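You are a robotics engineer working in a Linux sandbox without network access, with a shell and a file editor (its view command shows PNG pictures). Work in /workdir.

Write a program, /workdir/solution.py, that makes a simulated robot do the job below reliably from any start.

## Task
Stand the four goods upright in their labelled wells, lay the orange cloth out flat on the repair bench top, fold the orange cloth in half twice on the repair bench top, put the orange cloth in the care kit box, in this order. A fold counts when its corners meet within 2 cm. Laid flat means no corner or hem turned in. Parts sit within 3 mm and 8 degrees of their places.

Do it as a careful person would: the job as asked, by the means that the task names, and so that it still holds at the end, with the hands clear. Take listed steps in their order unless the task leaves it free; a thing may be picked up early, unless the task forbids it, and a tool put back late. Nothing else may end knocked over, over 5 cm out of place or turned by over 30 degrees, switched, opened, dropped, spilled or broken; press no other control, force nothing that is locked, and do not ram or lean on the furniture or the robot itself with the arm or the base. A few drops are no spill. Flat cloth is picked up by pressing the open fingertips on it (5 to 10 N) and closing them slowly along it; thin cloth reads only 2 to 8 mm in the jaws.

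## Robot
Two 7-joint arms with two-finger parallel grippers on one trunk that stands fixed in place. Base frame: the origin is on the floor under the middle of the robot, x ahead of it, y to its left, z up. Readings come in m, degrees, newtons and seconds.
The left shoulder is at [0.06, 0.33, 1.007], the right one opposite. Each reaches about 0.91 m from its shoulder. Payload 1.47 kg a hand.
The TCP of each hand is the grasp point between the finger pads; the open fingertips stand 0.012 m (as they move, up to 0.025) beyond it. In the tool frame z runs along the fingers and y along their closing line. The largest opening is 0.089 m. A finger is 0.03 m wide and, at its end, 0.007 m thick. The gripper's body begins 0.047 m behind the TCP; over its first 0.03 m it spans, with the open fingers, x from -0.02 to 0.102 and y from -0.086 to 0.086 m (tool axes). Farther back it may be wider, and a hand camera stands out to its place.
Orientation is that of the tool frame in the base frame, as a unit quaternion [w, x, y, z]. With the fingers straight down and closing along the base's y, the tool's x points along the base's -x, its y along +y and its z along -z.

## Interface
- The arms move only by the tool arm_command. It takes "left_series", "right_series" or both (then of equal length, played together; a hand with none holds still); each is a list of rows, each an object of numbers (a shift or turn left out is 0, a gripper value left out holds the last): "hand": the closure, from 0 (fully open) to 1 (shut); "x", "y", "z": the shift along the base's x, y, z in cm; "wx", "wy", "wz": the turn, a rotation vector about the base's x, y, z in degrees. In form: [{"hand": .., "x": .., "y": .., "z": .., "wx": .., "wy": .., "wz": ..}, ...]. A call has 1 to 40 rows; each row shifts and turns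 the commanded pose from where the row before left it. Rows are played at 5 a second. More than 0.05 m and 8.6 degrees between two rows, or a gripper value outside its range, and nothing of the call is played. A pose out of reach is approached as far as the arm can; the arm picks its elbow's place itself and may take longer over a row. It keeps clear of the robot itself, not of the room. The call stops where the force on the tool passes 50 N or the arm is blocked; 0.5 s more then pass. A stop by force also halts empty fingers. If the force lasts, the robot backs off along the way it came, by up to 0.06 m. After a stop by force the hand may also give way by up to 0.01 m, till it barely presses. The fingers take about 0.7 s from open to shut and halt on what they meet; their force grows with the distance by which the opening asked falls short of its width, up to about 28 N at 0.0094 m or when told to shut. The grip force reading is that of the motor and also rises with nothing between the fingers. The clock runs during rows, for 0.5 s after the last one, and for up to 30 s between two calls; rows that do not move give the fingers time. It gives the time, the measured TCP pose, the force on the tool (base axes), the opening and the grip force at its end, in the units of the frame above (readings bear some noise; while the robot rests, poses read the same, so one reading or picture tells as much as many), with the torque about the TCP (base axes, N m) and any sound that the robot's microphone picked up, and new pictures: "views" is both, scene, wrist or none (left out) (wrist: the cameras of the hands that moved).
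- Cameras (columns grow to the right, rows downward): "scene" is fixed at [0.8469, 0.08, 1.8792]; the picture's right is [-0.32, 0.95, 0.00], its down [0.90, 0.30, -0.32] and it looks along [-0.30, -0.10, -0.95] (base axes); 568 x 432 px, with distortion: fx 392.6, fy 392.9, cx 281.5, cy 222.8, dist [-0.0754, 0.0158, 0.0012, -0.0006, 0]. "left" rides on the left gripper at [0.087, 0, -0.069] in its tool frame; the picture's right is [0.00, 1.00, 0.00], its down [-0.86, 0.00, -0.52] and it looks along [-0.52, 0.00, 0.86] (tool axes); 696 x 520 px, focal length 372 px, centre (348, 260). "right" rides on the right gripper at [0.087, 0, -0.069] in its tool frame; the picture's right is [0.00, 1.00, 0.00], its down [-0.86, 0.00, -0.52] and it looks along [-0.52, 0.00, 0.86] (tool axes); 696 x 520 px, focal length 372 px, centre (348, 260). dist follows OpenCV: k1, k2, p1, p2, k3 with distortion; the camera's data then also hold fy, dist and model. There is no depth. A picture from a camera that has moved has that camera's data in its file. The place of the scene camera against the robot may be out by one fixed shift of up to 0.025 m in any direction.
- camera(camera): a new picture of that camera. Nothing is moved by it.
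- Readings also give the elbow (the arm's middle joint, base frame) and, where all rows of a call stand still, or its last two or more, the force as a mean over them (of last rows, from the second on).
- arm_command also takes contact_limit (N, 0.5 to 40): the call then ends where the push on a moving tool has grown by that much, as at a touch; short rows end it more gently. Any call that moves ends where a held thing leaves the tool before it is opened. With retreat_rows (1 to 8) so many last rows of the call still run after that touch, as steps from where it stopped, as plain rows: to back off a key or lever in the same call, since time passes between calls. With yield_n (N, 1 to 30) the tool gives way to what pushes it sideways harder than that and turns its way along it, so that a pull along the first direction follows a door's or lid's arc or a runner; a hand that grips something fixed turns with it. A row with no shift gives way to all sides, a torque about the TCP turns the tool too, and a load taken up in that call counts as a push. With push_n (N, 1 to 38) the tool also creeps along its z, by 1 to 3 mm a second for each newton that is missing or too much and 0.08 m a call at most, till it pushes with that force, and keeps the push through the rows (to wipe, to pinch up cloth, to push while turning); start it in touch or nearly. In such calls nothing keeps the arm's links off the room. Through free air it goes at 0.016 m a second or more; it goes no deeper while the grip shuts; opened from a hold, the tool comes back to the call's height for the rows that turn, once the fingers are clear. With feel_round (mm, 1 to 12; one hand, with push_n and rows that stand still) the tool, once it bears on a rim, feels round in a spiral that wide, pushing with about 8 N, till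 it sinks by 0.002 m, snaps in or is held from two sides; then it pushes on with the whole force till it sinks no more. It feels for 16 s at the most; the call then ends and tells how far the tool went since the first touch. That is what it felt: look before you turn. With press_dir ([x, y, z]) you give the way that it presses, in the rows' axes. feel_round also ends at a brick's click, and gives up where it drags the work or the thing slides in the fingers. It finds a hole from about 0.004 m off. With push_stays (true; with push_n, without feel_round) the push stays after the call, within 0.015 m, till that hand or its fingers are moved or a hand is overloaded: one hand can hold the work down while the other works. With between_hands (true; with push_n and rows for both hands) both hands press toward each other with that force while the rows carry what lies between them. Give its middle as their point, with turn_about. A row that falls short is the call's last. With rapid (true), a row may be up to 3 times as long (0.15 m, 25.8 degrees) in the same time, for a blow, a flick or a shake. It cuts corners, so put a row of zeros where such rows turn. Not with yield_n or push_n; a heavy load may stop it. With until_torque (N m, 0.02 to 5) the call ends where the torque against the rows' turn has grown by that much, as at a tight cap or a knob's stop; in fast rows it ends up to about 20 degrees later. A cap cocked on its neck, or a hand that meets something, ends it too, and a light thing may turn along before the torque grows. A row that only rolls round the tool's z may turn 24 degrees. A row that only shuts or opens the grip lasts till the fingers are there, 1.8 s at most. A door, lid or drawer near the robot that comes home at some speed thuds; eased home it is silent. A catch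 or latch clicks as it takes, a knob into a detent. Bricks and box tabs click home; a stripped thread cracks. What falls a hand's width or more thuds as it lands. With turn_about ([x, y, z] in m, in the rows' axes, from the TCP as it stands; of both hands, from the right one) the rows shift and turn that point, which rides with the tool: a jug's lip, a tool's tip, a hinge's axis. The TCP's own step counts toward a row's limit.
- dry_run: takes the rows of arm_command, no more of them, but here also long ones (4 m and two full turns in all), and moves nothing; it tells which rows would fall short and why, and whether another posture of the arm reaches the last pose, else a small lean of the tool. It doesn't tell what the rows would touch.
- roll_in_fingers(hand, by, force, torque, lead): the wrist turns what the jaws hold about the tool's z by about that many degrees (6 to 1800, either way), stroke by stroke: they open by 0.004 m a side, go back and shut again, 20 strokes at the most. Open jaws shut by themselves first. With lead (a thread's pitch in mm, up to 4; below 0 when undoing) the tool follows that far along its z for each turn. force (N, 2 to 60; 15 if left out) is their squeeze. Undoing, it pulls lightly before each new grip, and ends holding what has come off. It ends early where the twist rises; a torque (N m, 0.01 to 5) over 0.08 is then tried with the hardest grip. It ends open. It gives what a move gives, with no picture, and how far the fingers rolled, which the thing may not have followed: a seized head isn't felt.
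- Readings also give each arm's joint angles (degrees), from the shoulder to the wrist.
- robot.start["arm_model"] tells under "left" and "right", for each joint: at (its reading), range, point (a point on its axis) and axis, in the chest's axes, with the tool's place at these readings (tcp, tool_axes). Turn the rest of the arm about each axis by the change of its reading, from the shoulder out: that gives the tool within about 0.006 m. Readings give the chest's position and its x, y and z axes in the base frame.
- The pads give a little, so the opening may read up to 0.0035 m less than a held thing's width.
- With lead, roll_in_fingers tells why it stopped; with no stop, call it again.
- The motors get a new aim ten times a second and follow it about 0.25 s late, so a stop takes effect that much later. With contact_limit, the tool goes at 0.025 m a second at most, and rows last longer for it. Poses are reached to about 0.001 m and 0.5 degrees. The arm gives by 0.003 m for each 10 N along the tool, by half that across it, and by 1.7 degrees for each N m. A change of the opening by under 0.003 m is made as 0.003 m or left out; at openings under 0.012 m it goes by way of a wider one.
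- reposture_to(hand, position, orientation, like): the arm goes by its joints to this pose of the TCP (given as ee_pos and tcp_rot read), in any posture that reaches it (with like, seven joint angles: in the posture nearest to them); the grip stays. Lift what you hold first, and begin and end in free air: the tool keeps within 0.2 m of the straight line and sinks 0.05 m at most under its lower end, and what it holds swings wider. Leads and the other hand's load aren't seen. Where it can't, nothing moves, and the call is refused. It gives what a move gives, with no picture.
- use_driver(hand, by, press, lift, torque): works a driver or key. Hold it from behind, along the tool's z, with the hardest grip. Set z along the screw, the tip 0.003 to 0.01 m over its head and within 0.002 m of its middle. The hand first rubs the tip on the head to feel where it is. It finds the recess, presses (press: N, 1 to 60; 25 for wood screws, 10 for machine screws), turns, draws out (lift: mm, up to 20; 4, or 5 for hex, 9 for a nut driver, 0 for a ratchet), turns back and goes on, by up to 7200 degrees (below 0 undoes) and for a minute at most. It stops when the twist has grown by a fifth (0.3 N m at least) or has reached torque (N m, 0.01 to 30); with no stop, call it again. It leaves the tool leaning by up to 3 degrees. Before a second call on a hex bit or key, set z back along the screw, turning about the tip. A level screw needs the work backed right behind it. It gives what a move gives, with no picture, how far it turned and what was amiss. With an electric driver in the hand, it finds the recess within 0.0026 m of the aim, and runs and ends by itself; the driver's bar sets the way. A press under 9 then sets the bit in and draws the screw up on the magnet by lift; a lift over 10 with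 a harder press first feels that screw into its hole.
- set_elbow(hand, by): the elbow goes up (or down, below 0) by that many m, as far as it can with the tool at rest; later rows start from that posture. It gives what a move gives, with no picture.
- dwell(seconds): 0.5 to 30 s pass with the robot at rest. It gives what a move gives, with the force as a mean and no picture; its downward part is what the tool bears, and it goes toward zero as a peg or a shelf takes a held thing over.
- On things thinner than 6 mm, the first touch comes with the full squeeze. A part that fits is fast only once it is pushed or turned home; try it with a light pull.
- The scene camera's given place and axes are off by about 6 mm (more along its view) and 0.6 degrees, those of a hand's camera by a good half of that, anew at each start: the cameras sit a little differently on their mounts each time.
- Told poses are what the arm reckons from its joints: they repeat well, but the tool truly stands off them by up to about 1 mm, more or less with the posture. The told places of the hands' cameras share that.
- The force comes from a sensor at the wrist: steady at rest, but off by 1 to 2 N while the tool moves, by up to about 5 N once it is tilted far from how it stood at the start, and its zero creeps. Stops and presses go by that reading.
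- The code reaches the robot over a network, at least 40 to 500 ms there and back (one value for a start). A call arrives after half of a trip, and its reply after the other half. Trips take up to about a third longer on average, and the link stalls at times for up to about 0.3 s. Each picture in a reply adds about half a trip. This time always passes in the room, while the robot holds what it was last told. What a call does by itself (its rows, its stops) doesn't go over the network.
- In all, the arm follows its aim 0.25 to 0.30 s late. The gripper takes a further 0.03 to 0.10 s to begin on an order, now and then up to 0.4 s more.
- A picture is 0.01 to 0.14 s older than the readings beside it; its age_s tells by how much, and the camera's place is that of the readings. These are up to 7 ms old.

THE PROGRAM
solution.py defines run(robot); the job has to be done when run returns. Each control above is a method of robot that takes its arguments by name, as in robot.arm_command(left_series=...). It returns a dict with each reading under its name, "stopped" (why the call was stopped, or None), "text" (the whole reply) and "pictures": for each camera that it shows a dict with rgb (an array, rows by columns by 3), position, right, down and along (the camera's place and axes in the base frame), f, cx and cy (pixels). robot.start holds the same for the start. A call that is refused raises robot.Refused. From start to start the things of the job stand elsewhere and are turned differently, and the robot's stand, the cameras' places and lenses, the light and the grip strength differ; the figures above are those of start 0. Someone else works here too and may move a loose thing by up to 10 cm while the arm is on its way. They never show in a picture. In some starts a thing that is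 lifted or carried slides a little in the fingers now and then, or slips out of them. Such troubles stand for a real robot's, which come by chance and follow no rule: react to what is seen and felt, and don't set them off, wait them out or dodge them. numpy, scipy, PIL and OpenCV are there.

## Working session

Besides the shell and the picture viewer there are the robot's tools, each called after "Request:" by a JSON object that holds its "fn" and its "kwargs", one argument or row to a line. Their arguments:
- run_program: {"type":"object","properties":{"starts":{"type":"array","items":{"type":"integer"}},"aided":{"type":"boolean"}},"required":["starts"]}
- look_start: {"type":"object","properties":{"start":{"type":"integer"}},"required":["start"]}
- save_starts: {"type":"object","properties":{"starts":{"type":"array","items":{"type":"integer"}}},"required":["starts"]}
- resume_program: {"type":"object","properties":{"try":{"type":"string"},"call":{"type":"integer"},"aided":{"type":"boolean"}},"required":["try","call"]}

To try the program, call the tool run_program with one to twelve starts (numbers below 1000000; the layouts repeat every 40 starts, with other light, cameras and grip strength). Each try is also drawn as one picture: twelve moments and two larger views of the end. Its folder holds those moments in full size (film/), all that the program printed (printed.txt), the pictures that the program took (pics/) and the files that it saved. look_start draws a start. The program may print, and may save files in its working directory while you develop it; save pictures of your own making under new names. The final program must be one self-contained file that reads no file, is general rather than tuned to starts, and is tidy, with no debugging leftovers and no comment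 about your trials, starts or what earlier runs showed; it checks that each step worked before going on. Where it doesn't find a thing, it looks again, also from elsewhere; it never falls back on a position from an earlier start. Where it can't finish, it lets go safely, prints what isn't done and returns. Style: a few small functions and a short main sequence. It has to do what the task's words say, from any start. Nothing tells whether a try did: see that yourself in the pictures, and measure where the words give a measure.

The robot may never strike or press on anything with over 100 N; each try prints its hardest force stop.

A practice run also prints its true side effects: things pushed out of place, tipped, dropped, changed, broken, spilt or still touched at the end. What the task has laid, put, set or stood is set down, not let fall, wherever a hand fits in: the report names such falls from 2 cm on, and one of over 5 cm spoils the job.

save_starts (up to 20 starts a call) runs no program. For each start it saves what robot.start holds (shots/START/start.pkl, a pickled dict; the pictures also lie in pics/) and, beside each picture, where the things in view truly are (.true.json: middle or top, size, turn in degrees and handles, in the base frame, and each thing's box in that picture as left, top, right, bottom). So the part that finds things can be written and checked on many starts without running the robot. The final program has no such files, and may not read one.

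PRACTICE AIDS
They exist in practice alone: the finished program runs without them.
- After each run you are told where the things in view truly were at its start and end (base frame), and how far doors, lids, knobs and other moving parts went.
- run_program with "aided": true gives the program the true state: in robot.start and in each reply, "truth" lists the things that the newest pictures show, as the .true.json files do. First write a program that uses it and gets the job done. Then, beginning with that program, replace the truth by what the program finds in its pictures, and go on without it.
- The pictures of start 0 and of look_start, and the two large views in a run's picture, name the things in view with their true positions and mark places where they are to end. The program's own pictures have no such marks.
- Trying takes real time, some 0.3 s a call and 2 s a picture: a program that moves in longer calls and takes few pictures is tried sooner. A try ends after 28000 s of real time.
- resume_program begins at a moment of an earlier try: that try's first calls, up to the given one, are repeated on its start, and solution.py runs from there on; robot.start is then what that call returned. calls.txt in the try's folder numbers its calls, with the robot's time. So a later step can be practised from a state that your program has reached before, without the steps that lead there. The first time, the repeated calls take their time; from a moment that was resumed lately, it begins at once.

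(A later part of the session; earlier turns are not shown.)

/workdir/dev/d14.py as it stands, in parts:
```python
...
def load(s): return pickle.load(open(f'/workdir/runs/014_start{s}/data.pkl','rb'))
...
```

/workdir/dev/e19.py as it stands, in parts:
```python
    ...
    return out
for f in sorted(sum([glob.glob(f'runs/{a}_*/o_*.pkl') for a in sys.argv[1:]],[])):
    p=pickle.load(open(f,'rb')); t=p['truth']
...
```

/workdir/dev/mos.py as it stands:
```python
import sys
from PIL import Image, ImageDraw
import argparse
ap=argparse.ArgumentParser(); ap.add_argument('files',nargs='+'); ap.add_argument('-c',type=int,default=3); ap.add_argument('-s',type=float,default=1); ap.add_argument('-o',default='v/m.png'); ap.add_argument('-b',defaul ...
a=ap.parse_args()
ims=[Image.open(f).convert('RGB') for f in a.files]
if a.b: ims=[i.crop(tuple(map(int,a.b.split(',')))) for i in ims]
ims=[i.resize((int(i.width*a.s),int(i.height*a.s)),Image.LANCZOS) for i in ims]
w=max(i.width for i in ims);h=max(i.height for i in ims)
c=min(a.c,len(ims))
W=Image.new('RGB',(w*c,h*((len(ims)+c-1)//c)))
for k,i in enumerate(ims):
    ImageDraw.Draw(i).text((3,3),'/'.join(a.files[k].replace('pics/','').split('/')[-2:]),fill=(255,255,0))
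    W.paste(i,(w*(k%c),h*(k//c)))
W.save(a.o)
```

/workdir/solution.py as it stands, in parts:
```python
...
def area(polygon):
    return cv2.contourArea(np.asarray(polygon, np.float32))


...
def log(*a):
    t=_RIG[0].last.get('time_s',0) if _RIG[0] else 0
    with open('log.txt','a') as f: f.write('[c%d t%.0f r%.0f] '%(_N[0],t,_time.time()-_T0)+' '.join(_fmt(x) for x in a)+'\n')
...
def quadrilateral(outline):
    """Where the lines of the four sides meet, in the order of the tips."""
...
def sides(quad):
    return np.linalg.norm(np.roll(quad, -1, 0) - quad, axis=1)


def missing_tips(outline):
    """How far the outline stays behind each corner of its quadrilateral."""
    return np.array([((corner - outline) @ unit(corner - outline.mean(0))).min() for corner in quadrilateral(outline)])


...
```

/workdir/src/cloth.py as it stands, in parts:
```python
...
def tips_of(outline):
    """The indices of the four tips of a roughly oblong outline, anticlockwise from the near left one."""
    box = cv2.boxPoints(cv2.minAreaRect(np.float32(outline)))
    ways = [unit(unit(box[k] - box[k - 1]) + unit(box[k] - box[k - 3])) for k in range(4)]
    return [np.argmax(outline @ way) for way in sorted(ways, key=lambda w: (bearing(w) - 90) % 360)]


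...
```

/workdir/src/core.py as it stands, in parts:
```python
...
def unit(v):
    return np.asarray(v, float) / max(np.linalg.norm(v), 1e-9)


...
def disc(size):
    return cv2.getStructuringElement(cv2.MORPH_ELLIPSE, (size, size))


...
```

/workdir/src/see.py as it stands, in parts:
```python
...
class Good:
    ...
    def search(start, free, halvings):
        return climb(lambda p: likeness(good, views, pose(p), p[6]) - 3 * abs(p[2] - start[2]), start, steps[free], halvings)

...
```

```bash
cd /workdir && R=runs/042_start; python3 dev/mos.py ${R}102/o_{266,277}_cloth.png ${R}105/o_{253,264}_cloth.png ${R}100/o_{264,278,289}_cloth.png ${R}99/o_{219,233,246,253,276}_cloth.png -c 4 -s 0.9; echo; awk '/MOVE fold/{n++} n==1' ${R}99/log.txt | grep -vE "\] (q|edge|untwist) " | head -32 | cut -c1-170; echo; awk '/c264 /{n=1} n==1' ${R}100/log.txt | grep -vE "\] (q|edge|untwist) " | head -16 | cut -c1-170
```

```text
[c219 t557 r1189] MOVE fold
[c226 t575 r1220] cloth true 459,-214,-5 464,75,-11 752,80,1 750,-210,1 open 0.9800 top 0.7670
[c226 t575 r1220] there [[0.459, 0.0792], [0.4568, -0.2114], [0.7467, -0.2114], [0.749, 0.084]]
[c233 t591 r1251] cloth true 457,-214,-8 463,73,-15 744,82,1 747,-208,1 open 0.9700 top 0.7670
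[c233 t591 r1251] there [[0.4513, 0.0778], [0.4535, -0.2118], [0.7433, -0.2095], [0.7413, 0.0862]]
[c236 t603 r1267] scooped [-0.4, -0.5, -1.1] [-0.5, -0.9, 0.0]
[c237 t605 r1274] flat 463,-214,19 465,76,-1 737,87,1 745,-204,1 | tips 469,59,7 471,-193,9 o 0.0000 0.0016
[c237 t605 r1274] TROUBLE missed
[c246 t625 r1315] cloth true 458,-215,-8 458,75,-15 737,87,1 745,-204,1 open 0.9700 top 0.7670
[c246 t625 r1315] there [[0.4452, 0.0793], [0.4517, -0.2124], [0.7415, -0.2055], [0.7352, 0.092]]
[c253 t642 r1341] cloth true 459,-216,-5 457,74,-14 738,87,1 745,-204,1 open 0.9600 top 0.7670
[c253 t642 r1341] there [[0.4452, 0.0785], [0.452, -0.2134], [0.7418, -0.2054], [0.7352, 0.0923]]
[c260 t659 r1369] cloth true 460,-216,-3 458,74,-11 739,87,1 746,-203,1 open 0.9600 top 0.7680
[c260 t659 r1369] there [[0.4466, 0.0789], [0.4529, -0.2126], [0.7427, -0.2057], [0.7366, 0.0921]]
[c260 t659 r1369] TROUBLE fold_and_pack_cloth the edge of the cloth cannot be gripped
[c263 t665 r1378] cloth true 460,-216,-3 458,74,-11 739,87,1 746,-203,1 open 0.9600 top 0.7680
[c263 t665 r1378] shape 0 0.9678 [-12.0, 5.0] [-6.0, 18.0, 18.0] [4.0, 6.0, 7.0, 3.0]
[c263 t665 r1378] MOVE turn_over
[c270 t686 r1408] scooped [-0.3, -0.5, -0.6] [-0.4, -1.0, 0.7]
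[c271 t688 r1414] flat 457,-200,26 459,82,-23 730,96,1 738,-194,1 | tips 469,70,6 470,-183,7 o 0.0000 0.0016
[c271 t688 r1414] TROUBLE missed
[c273 t693 r1425] TROUBLE the fingers missed the edge of the cloth
[c276 t702 r1438] cloth true 455,-206,-18 468,82,-28 730,96,1 738,-194,1 open 0.9300 top 0.7670
[c276 t702 r1438] blunt 0 [0.9775, 0.4467] [0.2342, 0.1391, 1.0094, 0.5357]
[c276 t702 r1438] MOVE turn_over
[c283 t722 r1473] scooped [-0.4, -0.4, -1.1] [-1.2, -1.1, 0.8]
[c284 t724 r1481] flat 457,-206,-32 462,80,-31 715,93,1 718,-197,1 | tips 468,70,7 469,-182,7 o 0.0016 0.0000
[c284 t724 r1481] TROUBLE missed
[c286 t728 r1490] TROUBLE the fingers missed the edge of the cloth
[c289 t737 r1503] cloth true 469,-202,-41 469,83,-40 715,93,1 718,-197,1 open 0.8800 top 0.7670
[c289 t737 r1503] blunt 0 [1.0094, 0.5357] [0.34, 0.2107, 0.9948, 0.441]
[c289 t737 r1503] MOVE turn_over

[c264 t782 r1453] cloth true 458,-328,-3 456,-35,-10 748,-25,1 734,-308,20 open 0.9900 top 0.7800
[c264 t782 r1453] there [[0.456, -0.034], [0.4432, -0.3287], [0.7332, -0.3206], [0.746, -0.0227]]
[c271 t801 r1484] cloth true 458,-328,-2 454,-35,-10 746,-23,1 734,-307,20 open 0.9800 top 0.7800
[c271 t801 r1484] there [[0.454, -0.0338], [0.4434, -0.3295], [0.7334, -0.3192], [0.744, -0.0216]]
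[c278 t822 r1517] cloth true 458,-329,-1 454,-36,-11 746,-23,1 734,-307,20 open 0.9800 top 0.7800
[c278 t822 r1517] there [[0.4541, -0.0343], [0.444, -0.3297], [0.734, -0.3185], [0.7441, -0.0214]]
[c281 t834 r1532] scooped [-1.0, -1.5, 0.8] [0.4, 0.3, -0.4]
[c282 t837 r1541] flat 465,-327,13 458,-39,22 742,-20,1 735,-305,20 | tips 469,-53,7 469,-310,7 o 0.0015 0.0015
[c284 t844 r1571] landed 703,-311,32 718,-32,39 765,-19,1 729,-301,20 | tips 720,-42,18 701,-297,19 o 0.0015 0.0015
[c289 t858 r1596] cloth true 714,-320,4 749,-29,2 764,-19,1 734,-302,20 open 0.5400 top 0.7800
[c289 t858 r1596] shape 1 1.1134 [11.0, 13.0] [-6.0, 21.0, 1.0] [-1.0, 3.0, 17.0, 0.0]
[c289 t858 r1596] short 0.0000
[c289 t858 r1596] shape 1 1.1134 [11.0, 13.0] [-6.0, 21.0, 1.0] [-1.0, 3.0, 17.0, 0.0]
[c289 t858 r1596] MOVE fold
[c295 t878 r1639] cloth true 809,-77,3 519,-53,2 510,-37,1 790,-59,20 open 0.5300 top 0.7800
[c301 t892 r1666] cloth true 757,-72,4 464,-60,1 454,-45,-3 738,-55,20 open 0.5400 top 0.7800
```

View /workdir/v/m.png

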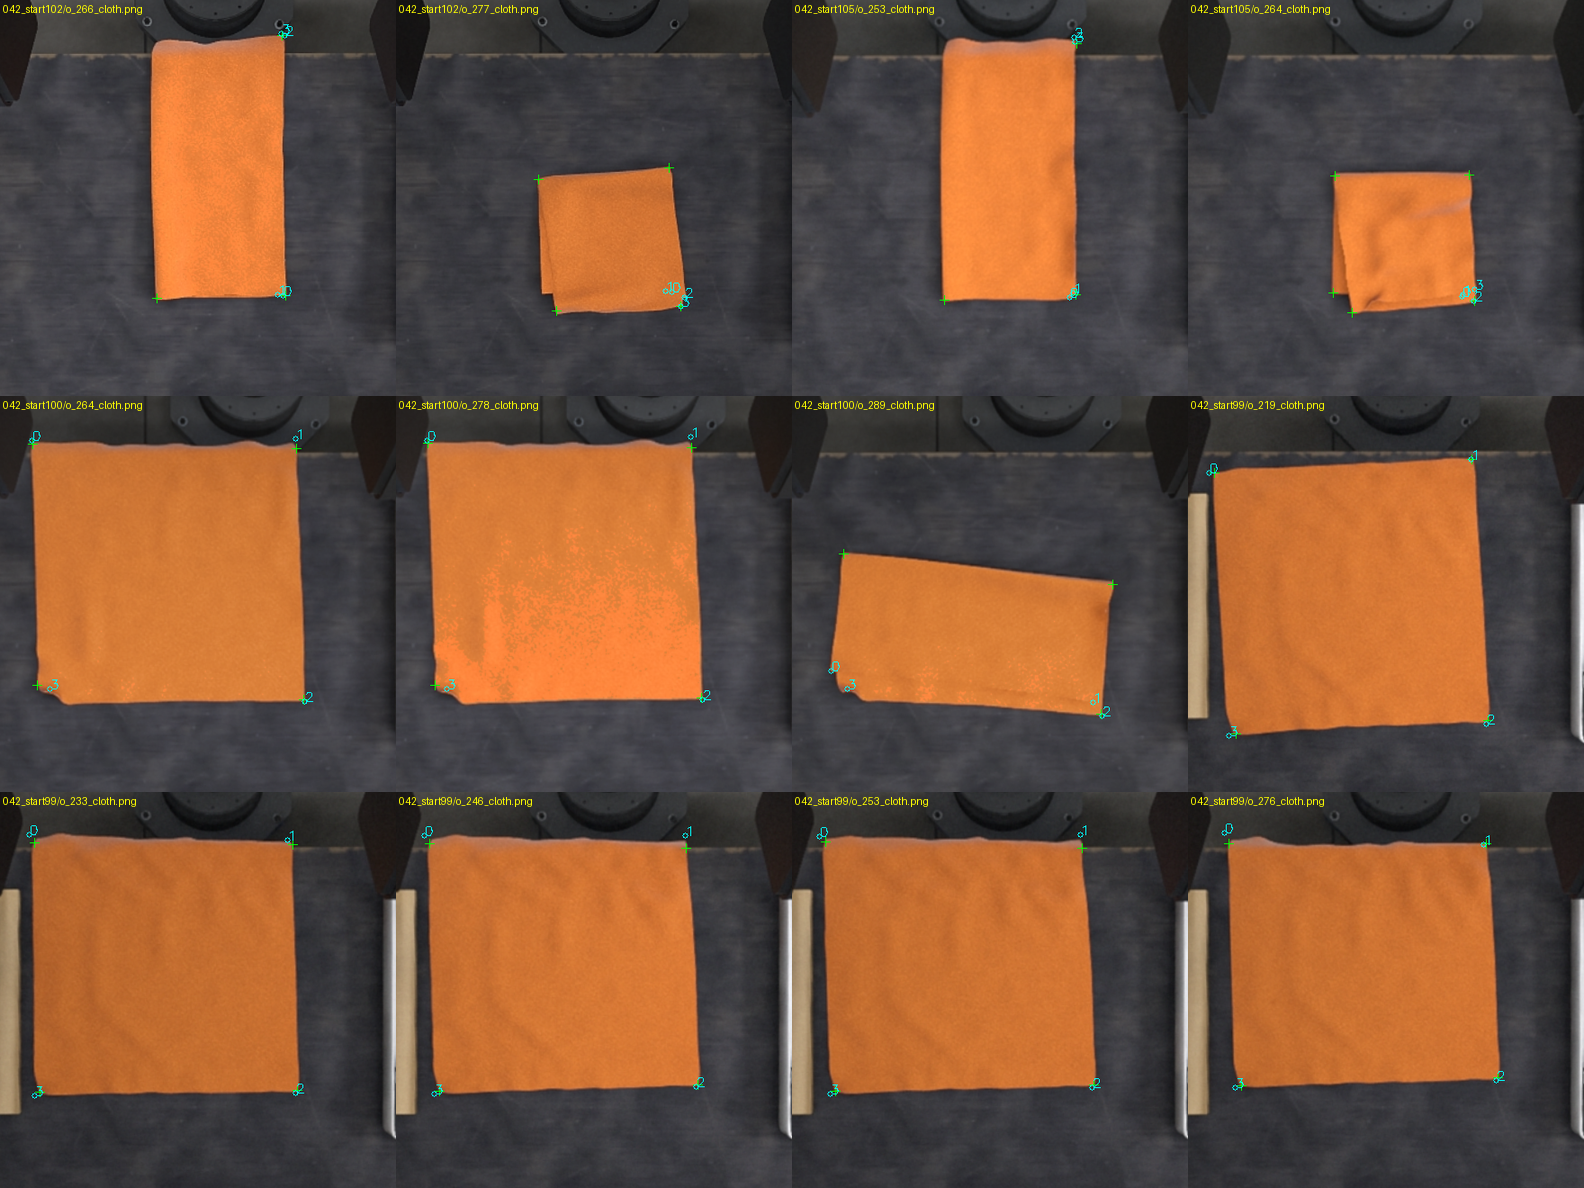

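```bash
cd /workdir && cat > dev/e25.py <<'E'
# features of the outline after each fold against the true corner gap
import sys,re,glob,pickle,os,numpy as np,cv2
sys.path.insert(0,'.')
import solution as S
S.log=lambda *a:None
def cases(runs):
    for r in runs:
        for d in sorted(glob.glob(f'runs/{r}_*')):
            want=None;last=None
            for l in open(d+'/log.txt'):
                if '] landed' in l and last=='fold': want='f'
                if '] at ' in l: want='p'
                if '] MOVE' in l: last=l.split()[-1]
                if want and '] cloth true' in l:
                    f=d+'/o_%03d.pkl'%int(l.split()[0][2:]); o=pickle.load(open(f,'rb'))
                    C=np.array(o['truth']['own_corners'])*1000; D=np.linalg.norm(C[:,None]-C,axis=2)
                    k=3 if want=='p' else 1 if S.area(o['outline'])>0.4*S.SIDE**2 else 2
                    yield f,k,(np.sort(D,1)[:,1].max() if k==1 else D.max()),o
                    want=None
if __name__=='__main__':
    rows=sorted(cases(sys.argv[2:]),key=lambda c:(c[1],c[2]))
    for f,k,gap,o in rows:
        if str(k) not in sys.argv[1]: continue
        ol=o['outline']; q=S.quadrilateral(ol); size=S.SIDE*np.array([[1,1],[.5,1],[.5,.5],[.5,.5]][k]); s=S.sides(q)
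        ex=np.sort((s[:2]+s[2:])/2)-size; sk=np.r_[s[:2]-s[2:],np.ptp(np.linalg.norm(q[:2]-q[2:],axis=1))]
        rect=np.sort(cv2.minAreaRect(np.float32(ol*1000))[1])-1000*size
        I=lambda v:' '.join('%3d'%x for x in np.round(1000*np.array(v)))
        print(f[5:8],'%3s'%f.split('start')[1].split('/')[0],k,'gap%3d'%gap,'A%.2f'%(S.area(ol)/size.prod()),'ex',I(ex),'sk',I(sk),'tip',I(S.missing_tips(ol)),'R',I(rect/1000))
E
python3 dev/e25.py 12 039 040 041 042; grep blunt runs/042_start100/log.txt | head -5
```

```text
040  73 1 gap  3 A1.05 ex   4   8 sk   5  -2   2 tip   2   2   3   1 R   7  14
039  35 1 gap  4 A1.05 ex   4   6 sk   5   0   2 tip   2   2   2   3 R   6  11
040  79 1 gap  5 A1.05 ex   3   8 sk   4   4   3 tip   3   3   1   0 R   7  12
042 107 1 gap  5 A1.05 ex   4   8 sk   3   4   1 tip   2   3   1   3 R   7  12
039  37 1 gap  5 A1.04 ex   3   6 sk   5  -4   1 tip   3  -2   3   1 R   6  13
042 105 1 gap  5 A1.05 ex   4   8 sk   2  -5   1 tip   4   3   2   2 R   7  10
042  98 1 gap  5 A1.05 ex   4   8 sk   1  -2   3 tip   2   1   1   5 R   6  11
040  83 1 gap  6 A1.05 ex   4   8 sk  -3   0   1 tip   1   2   6   4 R   6  10
041  96 1 gap  6 A1.05 ex   3   9 sk  -5  -3   1 tip   2   0   3   5 R   5  14
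041  86 1 gap  7 A1.05 ex   3   9 sk   9  -2   6 tip   2   2   3   2 R   5  16
042 105 1 gap  8 A1.07 ex   5   9 sk   4   2   5 tip   3  -1   5   3 R   8  16
042 101 1 gap  8 A1.03 ex   2   5 sk   4  -3   2 tip   3   1   2   2 R   5   8
042 102 1 gap  8 A1.04 ex   2   9 sk   8  -6   0 tip   4  -1  -1   2 R   6  17
039  38 1 gap  8 A1.04 ex   1   6 sk   5  -4   6 tip  -1  -1   2   2 R   5  14
042  97 1 gap  8 A1.03 ex   1   9 sk   1  -2   0 tip   3   2   3   1 R   4  12
039  33 1 gap  9 A1.05 ex   3   7 sk   0  -1   1 tip   2  -1   4   0 R   5  11
042  99 1 gap  9 A1.03 ex   2   6 sk   1   0   4 tip   3   1   1   3 R   6  11
041  88 1 gap  9 A1.04 ex   4   6 sk   8   3   2 tip   3   4   0   1 R   6  11
042 103 1 gap  9 A1.06 ex   5   8 sk   6  -2   1 tip   3   1   3   1 R   7  13
042 106 1 gap  9 A1.05 ex   3   8 sk   2   4   2 tip   1   2   2   3 R   8  12
039  32 1 gap 10 A1.02 ex   0   7 sk   4  -4   0 tip   2   0   0   0 R   6  14
042 108 1 gap 11 A1.07 ex   5  11 sk   3   3   3 tip   2   2   5   1 R   8  16
040  81 1 gap 11 A1.05 ex   4   9 sk   4  -2   2 tip   3   2   1   1 R   6  12
041  90 1 gap 12 A1.06 ex   5   9 sk   3  -2   4 tip   2   2   1   4 R   8  13
040  82 1 gap 12 A1.05 ex   3   9 sk   1  -2   3 tip   1   3   1   2 R   6  13
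040  74 1 gap 12 A1.06 ex   3   8 sk  -2  -1   0 tip  -1  -1   5   1 R   7  16
041  89 1 gap 13 A1.04 ex   2   9 sk   4   2   7 tip   1   4   0   3 R   5  14
039  26 1 gap 14 A1.04 ex   2   9 sk  -1   3   0 tip   3   2   2   4 R   6  11
041  85 1 gap 15 A1.02 ex   2   4 sk   7  -3   1 tip   4   2  -1   0 R   7  11
039  28 1 gap 16 A1.04 ex   2   7 sk   7   5   1 tip  -1  -1   2   6 R   6  17
042 104 1 gap 17 A1.07 ex   4  12 sk   0   0   7 tip  -1   3   2   8 R   7  17
039  36 1 gap 18 A1.02 ex   1   4 sk   6   0   5 tip   1   4   2   0 R   5  10
041  92 1 gap 18 A1.05 ex   4   8 sk   5   0   2 tip   1   3   1   2 R   6  12
039  27 1 gap 19 A1.02 ex  -1   5 sk  -1  -6   4 tip   1  -4   2   3 R   6  15
039  24 1 gap 21 A1.03 ex   0  11 sk   3  -4   1 tip   1  -1   6   2 R   3  16
040  84 1 gap 22 A1.03 ex   0   8 sk   4  -6   2 tip   1   2   2   2 R   5  13
039  39 1 gap 24 A1.02 ex   0   9 sk   0   5   1 tip   6   1   4   0 R   5  13
042 100 1 gap 31 A1.11 ex  11  13 sk  -6  21   1 tip  -1   3  17   0 R  19  16
040  73 2 gap  5 A1.07 ex   3   7 sk   4   0   3 tip   3   3   2   3 R   5  10
042 101 2 gap  6 A1.04 ex   1   4 sk   3   5   4 tip   1   3   2   1 R   4   8
041  86 2 gap  6 A1.05 ex   1   6 sk   2   0   2 tip   2   2   3   3 R   4   9
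041  96 2 gap  7 A1.07 ex   5   5 sk   3   3   2 tip   2   2   2   2 R   7   8
040  79 2 gap  8 A1.09 ex   6   8 sk  -4   0   2 tip   3   2   4   5 R   7  10
042  98 2 gap  8 A1.07 ex   5   6 sk   0   0   3 tip   1   3   2   4 R   7   8
042  97 2 gap  9 A1.07 ex   4   6 sk   0   5   7 tip   1   2   4   6 R   7  10
039  38 2 gap  9 A1.06 ex   2   6 sk  -1   1   0 tip   2   3   3   3 R   5   9
042 105 2 gap  9 A1.07 ex   5   5 sk   0   1   4 tip   2   3   3   3 R   7   8
042  99 2 gap 10 A1.06 ex   3   6 sk  -2   3  10 tip   1   3   4   7 R   5  10
042 108 2 gap 10 A1.07 ex   3   8 sk  -7  -5   4 tip   4   0   3   6 R   6  11
041  88 2 gap 11 A1.05 ex   3   5 sk   4  -2   3 tip   1   2   2   4 R   5  10
039  37 2 gap 11 A1.09 ex   7   7 sk  -6   5   1 tip   2   3   9   4 R   9  10
039  32 2 gap 11 A1.08 ex   6   6 sk   5   5   3 tip   2   4   2   2 R   8  10
039  33 2 gap 11 A1.07 ex   5   5 sk   2  -2   3 tip   4   0   1   3 R   7   9
039  35 2 gap 11 A1.07 ex   5   6 sk   4   1   2 tip   2   2   3   1 R   7  10
039  36 2 gap 13 A1.08 ex   4   7 sk  -1   2   1 tip   2   3   3   4 R   6   9
039  39 2 gap 13 A1.09 ex   6   7 sk   2   3   4 tip   3   4   2   2 R   7  11
039  26 2 gap 13 A1.07 ex   4   5 sk   0  -7   6 tip   0   0   2   6 R  10  10
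039  27 2 gap 14 A1.09 ex   4   9 sk  -2  13   5 tip   2   5   3   5 R  11  11
042 104 2 gap 14 A1.09 ex   6   7 sk  -3  -4   4 tip   5   2   2   5 R   9  10
042 107 2 gap 14 A1.08 ex   4   8 sk  -7   7   6 tip   1   3   6   5 R   8  11
042 103 2 gap 14 A1.08 ex   5   6 sk  -2   1   6 tip   0   1   1   5 R   7   9
040  83 2 gap 15 A1.06 ex   4   5 sk   3   6   6 tip   4   2   5   3 R   7   9
042 105 2 gap 16 A1.10 ex   6  11 sk -11  12   6 tip   2   2  18   3 R  10  15
042 106 2 gap 16 A1.07 ex   4   6 sk   2  -3   6 tip   0   2   1   7 R   6  10
041  89 2 gap 16 A1.11 ex   7   8 sk  -7   1   3 tip   1   2   7   7 R  11  12
040  74 2 gap 17 A1.12 ex   6  13 sk -19  -4   5 tip   6   1   4   8 R   8  21
040  81 2 gap 17 A1.11 ex   7   9 sk  -9  12   3 tip   2   1  10   1 R  13  13
041  90 2 gap 18 A1.09 ex   6   7 sk  -2   0   6 tip   1   2   2   8 R   9  12
039  24 2 gap 20 A1.09 ex   5   9 sk  -2  -3   4 tip   3   4   0  11 R   8  12
039  28 2 gap 20 A1.09 ex   3  11 sk -11   3   6 tip   4   0   6   7 R   6  16
042 102 2 gap 24 A1.13 ex   9  11 sk -15  -9   8 tip   1   2  13   9 R  14  16
040  84 2 gap 24 A1.06 ex   4   4 sk   0   4   4 tip   3   2   2   2 R   6   7
041  92 2 gap 24 A1.10 ex   7   7 sk  -3  -3   4 tip   1   1   2   5 R  10  11
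042 100 2 gap 41 A1.16 ex   3  21 sk -12   7   1 tip   0   3   7   5 R   8  26
[c181 t525 r856] blunt 0 [0.8696, 0.6814] [0.239, 1.9569, 0.4303, 0.8951]
[c206 t603 r1077] blunt 1 [0.4303, 0.8951] [0.8519, 0.7132, 0.6203, 1.362]
[c235 t687 r1283] blunt 2 [0.6203, 1.362] [0.2345, 0.7371, 0.3024, 0.5148]
[c250 t741 r1389] blunt 3 [0.3024, 0.5148] [0.4909, 0.4568, 1.1195, 0.3796]
[c326 t958 r1815] blunt 0 [0.7113, 0.6309] [0.3872, 0.3113, 0.7441, 0.806]
```

```bash
cd /workdir && cat > dev/e26.py <<'E'
import sys; sys.path.insert(0,'dev')
from e25 import *
tiles=[]
for f,k,gap,o in cases(['039','040','041','042']):
    if k!=int(sys.argv[1]): continue
    rgb=cv2.imdecode(o['rgb'],1); C=np.array(o['truth']['own_corners']); q=S.quadrilateral(o['outline'])
    for c in q:
        near=C[np.linalg.norm(C[:,:2]-c,axis=1)<0.06]
        if len(near)<2: continue
        g=1000*np.linalg.norm(near[:,None]-near,axis=2).max()
        m=c+0.02*S.unit(q.mean(0)-c); r,cc=np.int32((m-o['low'])*1000)-35
        t=np.float32(rgb[r:r+70,cc:cc+70,1]); t=np.clip(128+3*(t-np.percentile(t,75))*130/np.percentile(t,75),0,255).astype(np.uint8)
        t=cv2.cvtColor(cv2.resize(t,None,fx=2.6,fy=2.6,interpolation=cv2.INTER_CUBIC),cv2.COLOR_GRAY2BGR)
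        for p in near: cv2.circle(t,tuple(np.int32((((p[:2]-o['low'])*1000-(r,cc))*2.6)[::-1])),2,(0,0,255),-1)
        cv2.putText(t,'%s:%d'%(f.split('start')[1].split('/')[0],g),(2,175),0,0.45,(0,255,0)); tiles.append((g,t))
tiles.sort(key=lambda t:-t[0]); T=[t for _,t in tiles[:16]+tiles[16::max(1,(len(tiles)-16)//16)][:16]]
cv2.imwrite('v/m.png',np.vstack([np.hstack(T[i:i+8]) for i in range(0,32,8)]))
E
python3 dev/e26.py 1
```

```text
(no output)
```

View /workdir/v/m.png

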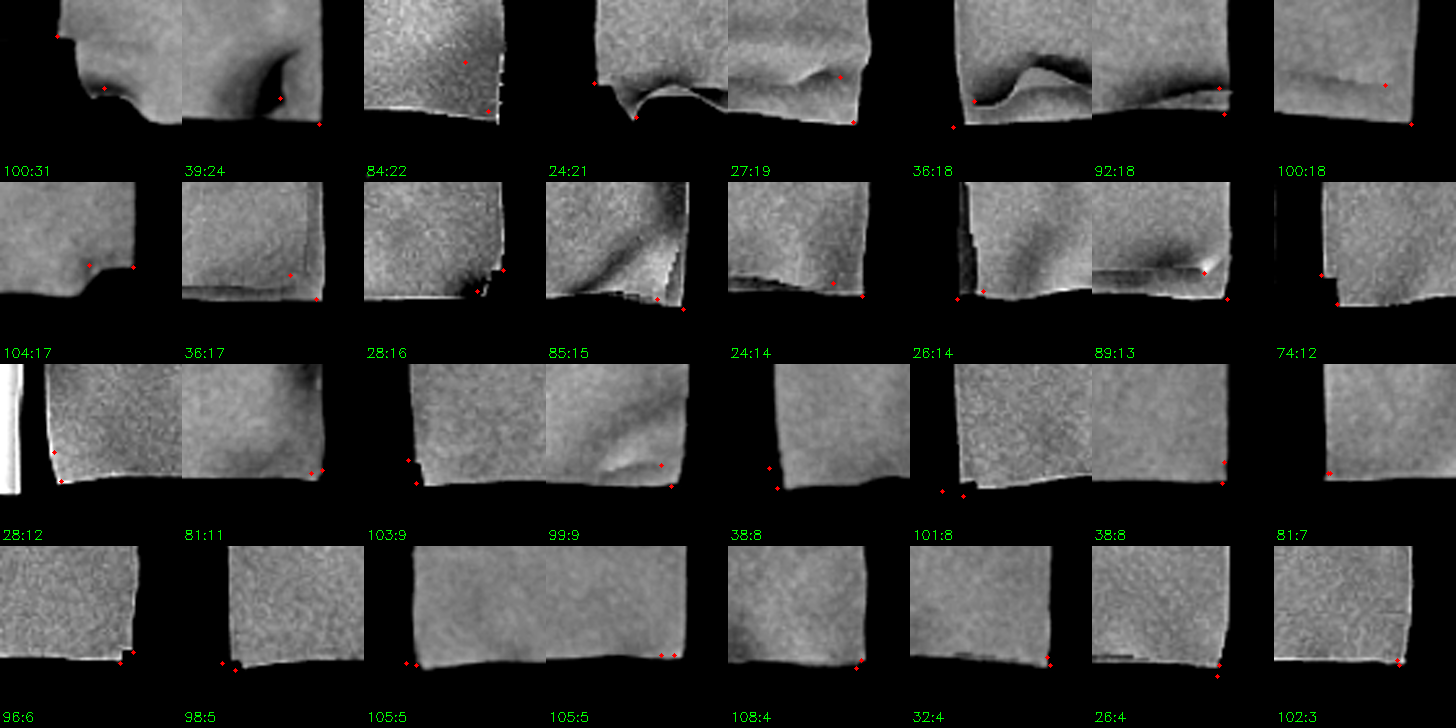

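```bash
cd /workdir && cat > dev/e27.py <<'E'
import sys; sys.path.insert(0,'dev')
from e25 import *
rows=[]
for f,k,gap,o in cases(['039','040','041','042']):
    if k==3: continue
    rgb=cv2.imdecode(o['rgb'],1); ol=o['outline']; q=S.quadrilateral(ol)
    mask=np.zeros(rgb.shape[:2],np.uint8); cv2.fillPoly(mask,[np.int32((ol-o['low'])*1000)[:,::-1]],1)
    sh=cv2.GaussianBlur(np.log1p(np.float32(rgb[...,1])),(0,0),2)
    px=np.argwhere(cv2.erode(mask,S.disc(15))); pts=px/1000+o['low']; v=sh[tuple(px.T)]
    dark=[np.median(v[n])-v[n].min() for c in q[2:] for n in [np.linalg.norm(pts-c,axis=1)<0.045]]
    fs=sorted(glob.glob(os.path.dirname(f)+'/o_*.pkl')); pv=pickle.load(open(fs[fs.index(f)-1],'rb'))['outline']
    d=ol[S.tips_of(ol)][2:]-pv[S.tips_of(pv)][2:]
    rows.append((k,gap,'%3s dark %.2f moved %2d'%(f.split('start')[1].split('/')[0],max(dark),1000*np.linalg.norm(d,axis=1).max())))
out=['%d gap%3d %s'%r for r in sorted(rows)]; n=sum(r[0]==1 for r in rows)
import itertools
for a,b in itertools.zip_longest(out[:n],out[n:],fillvalue=''): print(a,' | ',b)
E
python3 dev/e27.py; python3 dev/e25.py 3 039 040 041 042 | tail -22
```

```text
1 gap  3  73 dark 0.14 moved  2  |  2 gap  5  73 dark 0.05 moved 10
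1 gap  4  35 dark 0.10 moved  7  |  2 gap  6 101 dark 0.06 moved  2
1 gap  5  79 dark 0.04 moved  4  |  2 gap  6  86 dark 0.19 moved 12
1 gap  5 107 dark 0.10 moved  2  |  2 gap  7  96 dark 0.07 moved  6
1 gap  5  37 dark 0.14 moved  6  |  2 gap  8  79 dark 0.05 moved  7
1 gap  5 105 dark 0.04 moved  6  |  2 gap  8  98 dark 0.04 moved  2
1 gap  5  98 dark 0.08 moved  3  |  2 gap  9  97 dark 0.12 moved  9
1 gap  6  83 dark 0.04 moved  2  |  2 gap  9  38 dark 0.06 moved 19
1 gap  6  96 dark 0.09 moved  4  |  2 gap  9 105 dark 0.08 moved 10
1 gap  7  86 dark 0.10 moved  2  |  2 gap 10  99 dark 0.12 moved  3
1 gap  8 105 dark 0.13 moved  5  |  2 gap 10 108 dark 0.13 moved  5
1 gap  8 101 dark 0.05 moved 10  |  2 gap 11  88 dark 0.04 moved 14
1 gap  8 102 dark 0.10 moved  7  |  2 gap 11  37 dark 0.18 moved  7
1 gap  8  38 dark 0.09 moved  6  |  2 gap 11  32 dark 0.13 moved 21
1 gap  8  97 dark 0.05 moved  8  |  2 gap 11  33 dark 0.15 moved  8
1 gap  9  33 dark 0.11 moved  4  |  2 gap 11  35 dark 0.08 moved  7
1 gap  9  99 dark 0.08 moved  3  |  2 gap 13  36 dark 0.03 moved 32
1 gap  9  88 dark 0.05 moved  4  |  2 gap 13  39 dark 0.30 moved 38
1 gap  9 103 dark 0.06 moved 11  |  2 gap 13  26 dark 0.12 moved 17
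1 gap  9 106 dark 0.12 moved  2  |  2 gap 14  27 dark 0.15 moved 41
1 gap 10  32 dark 0.08 moved  7  |  2 gap 14 104 dark 0.08 moved 11
1 gap 11 108 dark 0.15 moved  3  |  2 gap 14 107 dark 0.27 moved  4
1 gap 11  81 dark 0.25 moved  5  |  2 gap 14 103 dark 0.08 moved 13
1 gap 12  90 dark 0.17 moved 23  |  2 gap 15  83 dark 0.31 moved  3
1 gap 12  82 dark 0.12 moved  2  |  2 gap 16 105 dark 0.34 moved 19
1 gap 12  74 dark 0.08 moved  8  |  2 gap 16 106 dark 0.09 moved 11
1 gap 13  89 dark 0.21 moved  9  |  2 gap 16  89 dark 0.28 moved 12
1 gap 14  26 dark 0.25 moved  2  |  2 gap 17  74 dark 0.06 moved 31
1 gap 15  85 dark 0.24 moved  4  |  2 gap 17  81 dark 0.11 moved 33
1 gap 16  28 dark 0.25 moved 17  |  2 gap 18  90 dark 0.11 moved 15
1 gap 17 104 dark 0.10 moved  5  |  2 gap 20  24 dark 0.08 moved 34
1 gap 18  36 dark 0.27 moved  4  |  2 gap 20  28 dark 0.57 moved 20
1 gap 18  92 dark 0.31 moved  2  |  2 gap 24 102 dark 0.09 moved 13
1 gap 19  27 dark 0.15 moved  8  |  2 gap 24  84 dark 0.32 moved 38
1 gap 21  24 dark 0.20 moved  8  |  2 gap 24  92 dark 0.09 moved 25
1 gap 22  84 dark 0.42 moved 14  |  2 gap 41 100 dark 0.20 moved 19
1 gap 24  39 dark 0.41 moved  3  |  
1 gap 31 100 dark 0.13 moved 18  |  
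039  32 3 gap 11 A1.05 ex   2   5 sk  -2   9   2 tip   2   3   6   2 R   5   7
041  90 3 gap 11 A1.05 ex   4   4 sk   2  -2   2 tip   4   3   2   5 R   5   6
042 101 3 gap 11 A1.02 ex   0   3 sk   4   4   7 tip   2   2   2   4 R   3   6
039  35 3 gap 12 A1.05 ex   3   4 sk   4   1   1 tip   4   2   4   2 R   5   7
039  38 3 gap 12 A1.03 ex   0   4 sk  -4   3   2 tip   2   2   2   3 R   2   6
042 106 3 gap 13 A1.06 ex   5   5 sk  -1  -3   5 tip   2   0   3   6 R   7   9
042 103 3 gap 13 A1.05 ex   3   4 sk   1  -2   8 tip   1   2   2   3 R   7   7
041  89 3 gap 13 A1.08 ex   3   9 sk  -8   6   5 tip   1   2   4   9 R   6  13
040  74 3 gap 14 A1.05 ex   2   7 sk  -8   1   4 tip   2   2   6   7 R   5  11
042  99 3 gap 14 A1.04 ex   1   6 sk  -6   1   9 tip   1   1   1   9 R   3   9
039  26 3 gap 16 A1.03 ex   2   6 sk  -1  13  19 tip   9   6   5   8 R   8   9
039  39 3 gap 16 A1.04 ex   1   6 sk  -5   9   4 tip   2   3   6   2 R   5   9
039  27 3 gap 17 A1.03 ex   2   2 sk   2   5   8 tip   1   3   3   7 R   5   6
042 104 3 gap 17 A1.03 ex   2   3 sk   2   3   2 tip   3   1   0   4 R   5   5
042 107 3 gap 18 A1.04 ex   2   4 sk  -7   6   9 tip   0   3   2   5 R   5   9
039  37 3 gap 18 A1.05 ex   3   4 sk  -8   7   7 tip   1   3   5   5 R   6   8
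039  24 3 gap 19 A1.03 ex   3   3 sk   1  -1  12 tip   1   2   1  10 R   5   8
040  84 3 gap 22 A1.02 ex   1   3 sk   2   6   1 tip   3   3   2   2 R   4   5
041  92 3 gap 22 A1.05 ex   3   4 sk   2   1   1 tip   1   1   1   1 R   6   7
042 102 3 gap 25 A1.14 ex  11  13 sk -14   4   3 tip   3   0  16   7 R  16  17
039  28 3 gap204 A1.09 ex -14  54 sk  -7  65  36 tip   3  35  25  10 R   2  56
041  86 3 gap250 A1.13 ex  23  51 sk 263 -53  64 tip  23  33   2  -9 R   3 111
```

```bash
cd /workdir && cat > dev/e28.py <<'E'
# things that moved although the robot had not yet touched them
import glob,re,numpy as np
for d in sorted(glob.glob('runs/03[5-9]_*')+glob.glob('runs/04*_*')):
    last={};touched=set()
    try: L=open(d+'/log.txt').read().splitlines()
    except: continue
    for l in L:
        if m:=re.search(r'\] MOVE (spray|tube|brush|squeegee)',l): touched.add(m[1])
        p=None
        if m:=re.search(r'sees (\w+) .*true (\[.*?\])',l): n,p=m[1],np.array(eval(m[2]))[:2]
        elif m:=re.search(r'\] box (\[.*?\]) \[1.0, 1.0',l): n,p='box',np.array(eval(m[1]))[:2]
        if p is not None:
            if n in last and n not in touched and np.linalg.norm(p-last[n][1])>0.012: print(d[5:],n,last[n][0],last[n][1],l.split(']')[0],p)
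            last[n]=l.split(']')[0],p
E
python3 dev/e28.py; head -12 runs/042_start97/calls.txt | cut -c1-150
```

```text
041_start88 box [c174 t428 r559 [0.6508 0.2784] [c212 t516 r689 [0.6746 0.3326]
041_start91 box [c121 t318 r405 [0.6505 0.2806] [c173 t460 r600 [0.6439 0.2615]
041_start91 box [c173 t460 r600 [0.6439 0.2615] [c205 t546 r721 [0.6372 0.2421]
1 3.5 s reposture_to
2 6.8 s reposture_to
3 9.5 s arm_command
4 9.7 s camera
5 12.9 s arm_command
6 13.1 s camera
7 16.0 s arm_command
8 21.0 s arm_command
9 21.2 s camera
10 26.3 s arm_command
11 29.0 s arm_command
12 29.2 s camera
```

```bash
cd /workdir && cat > dev/e29.py <<'E'
import glob,re,json,numpy as np
n=0
for d in sorted(glob.glob('runs/03[1569]_*')+glob.glob('runs/04*_*')):
    s=int(d.split('start')[1]); T={}
    for f in glob.glob(f'shots/{s%40}/pics/*.true.json'):
        for t in json.load(open(f))['things']:
            if 'centre' in t: T[t['name']]=np.array(t['centre'][:2])
    if not T: continue
    n+=1; seen=set()
    for l in open(d+'/log.txt'):
        p=None
        if m:=re.search(r'sees (\w+) .*true (\[.*?\])',l): k,p=m[1],eval(m[2])[:2]
        elif m:=re.search(r'\] box (\[.*?\]) \[1.0, 1.0',l): k,p='care kit',eval(m[1])[:2]
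        elif m:=re.search(r'\] stand \[.* (\[.*?\])$',l): k,p='stand',eval(m[1])[:2]
        if p and k not in seen:
            seen.add(k); t=[v for q,v in T.items() if k in q]
            if t and np.linalg.norm(t[0]-p)>0.015: print(d[5:],k,t[0],p,l.split(']')[0])
print(n)
E
python3 dev/e29.py
```

```text
74
```

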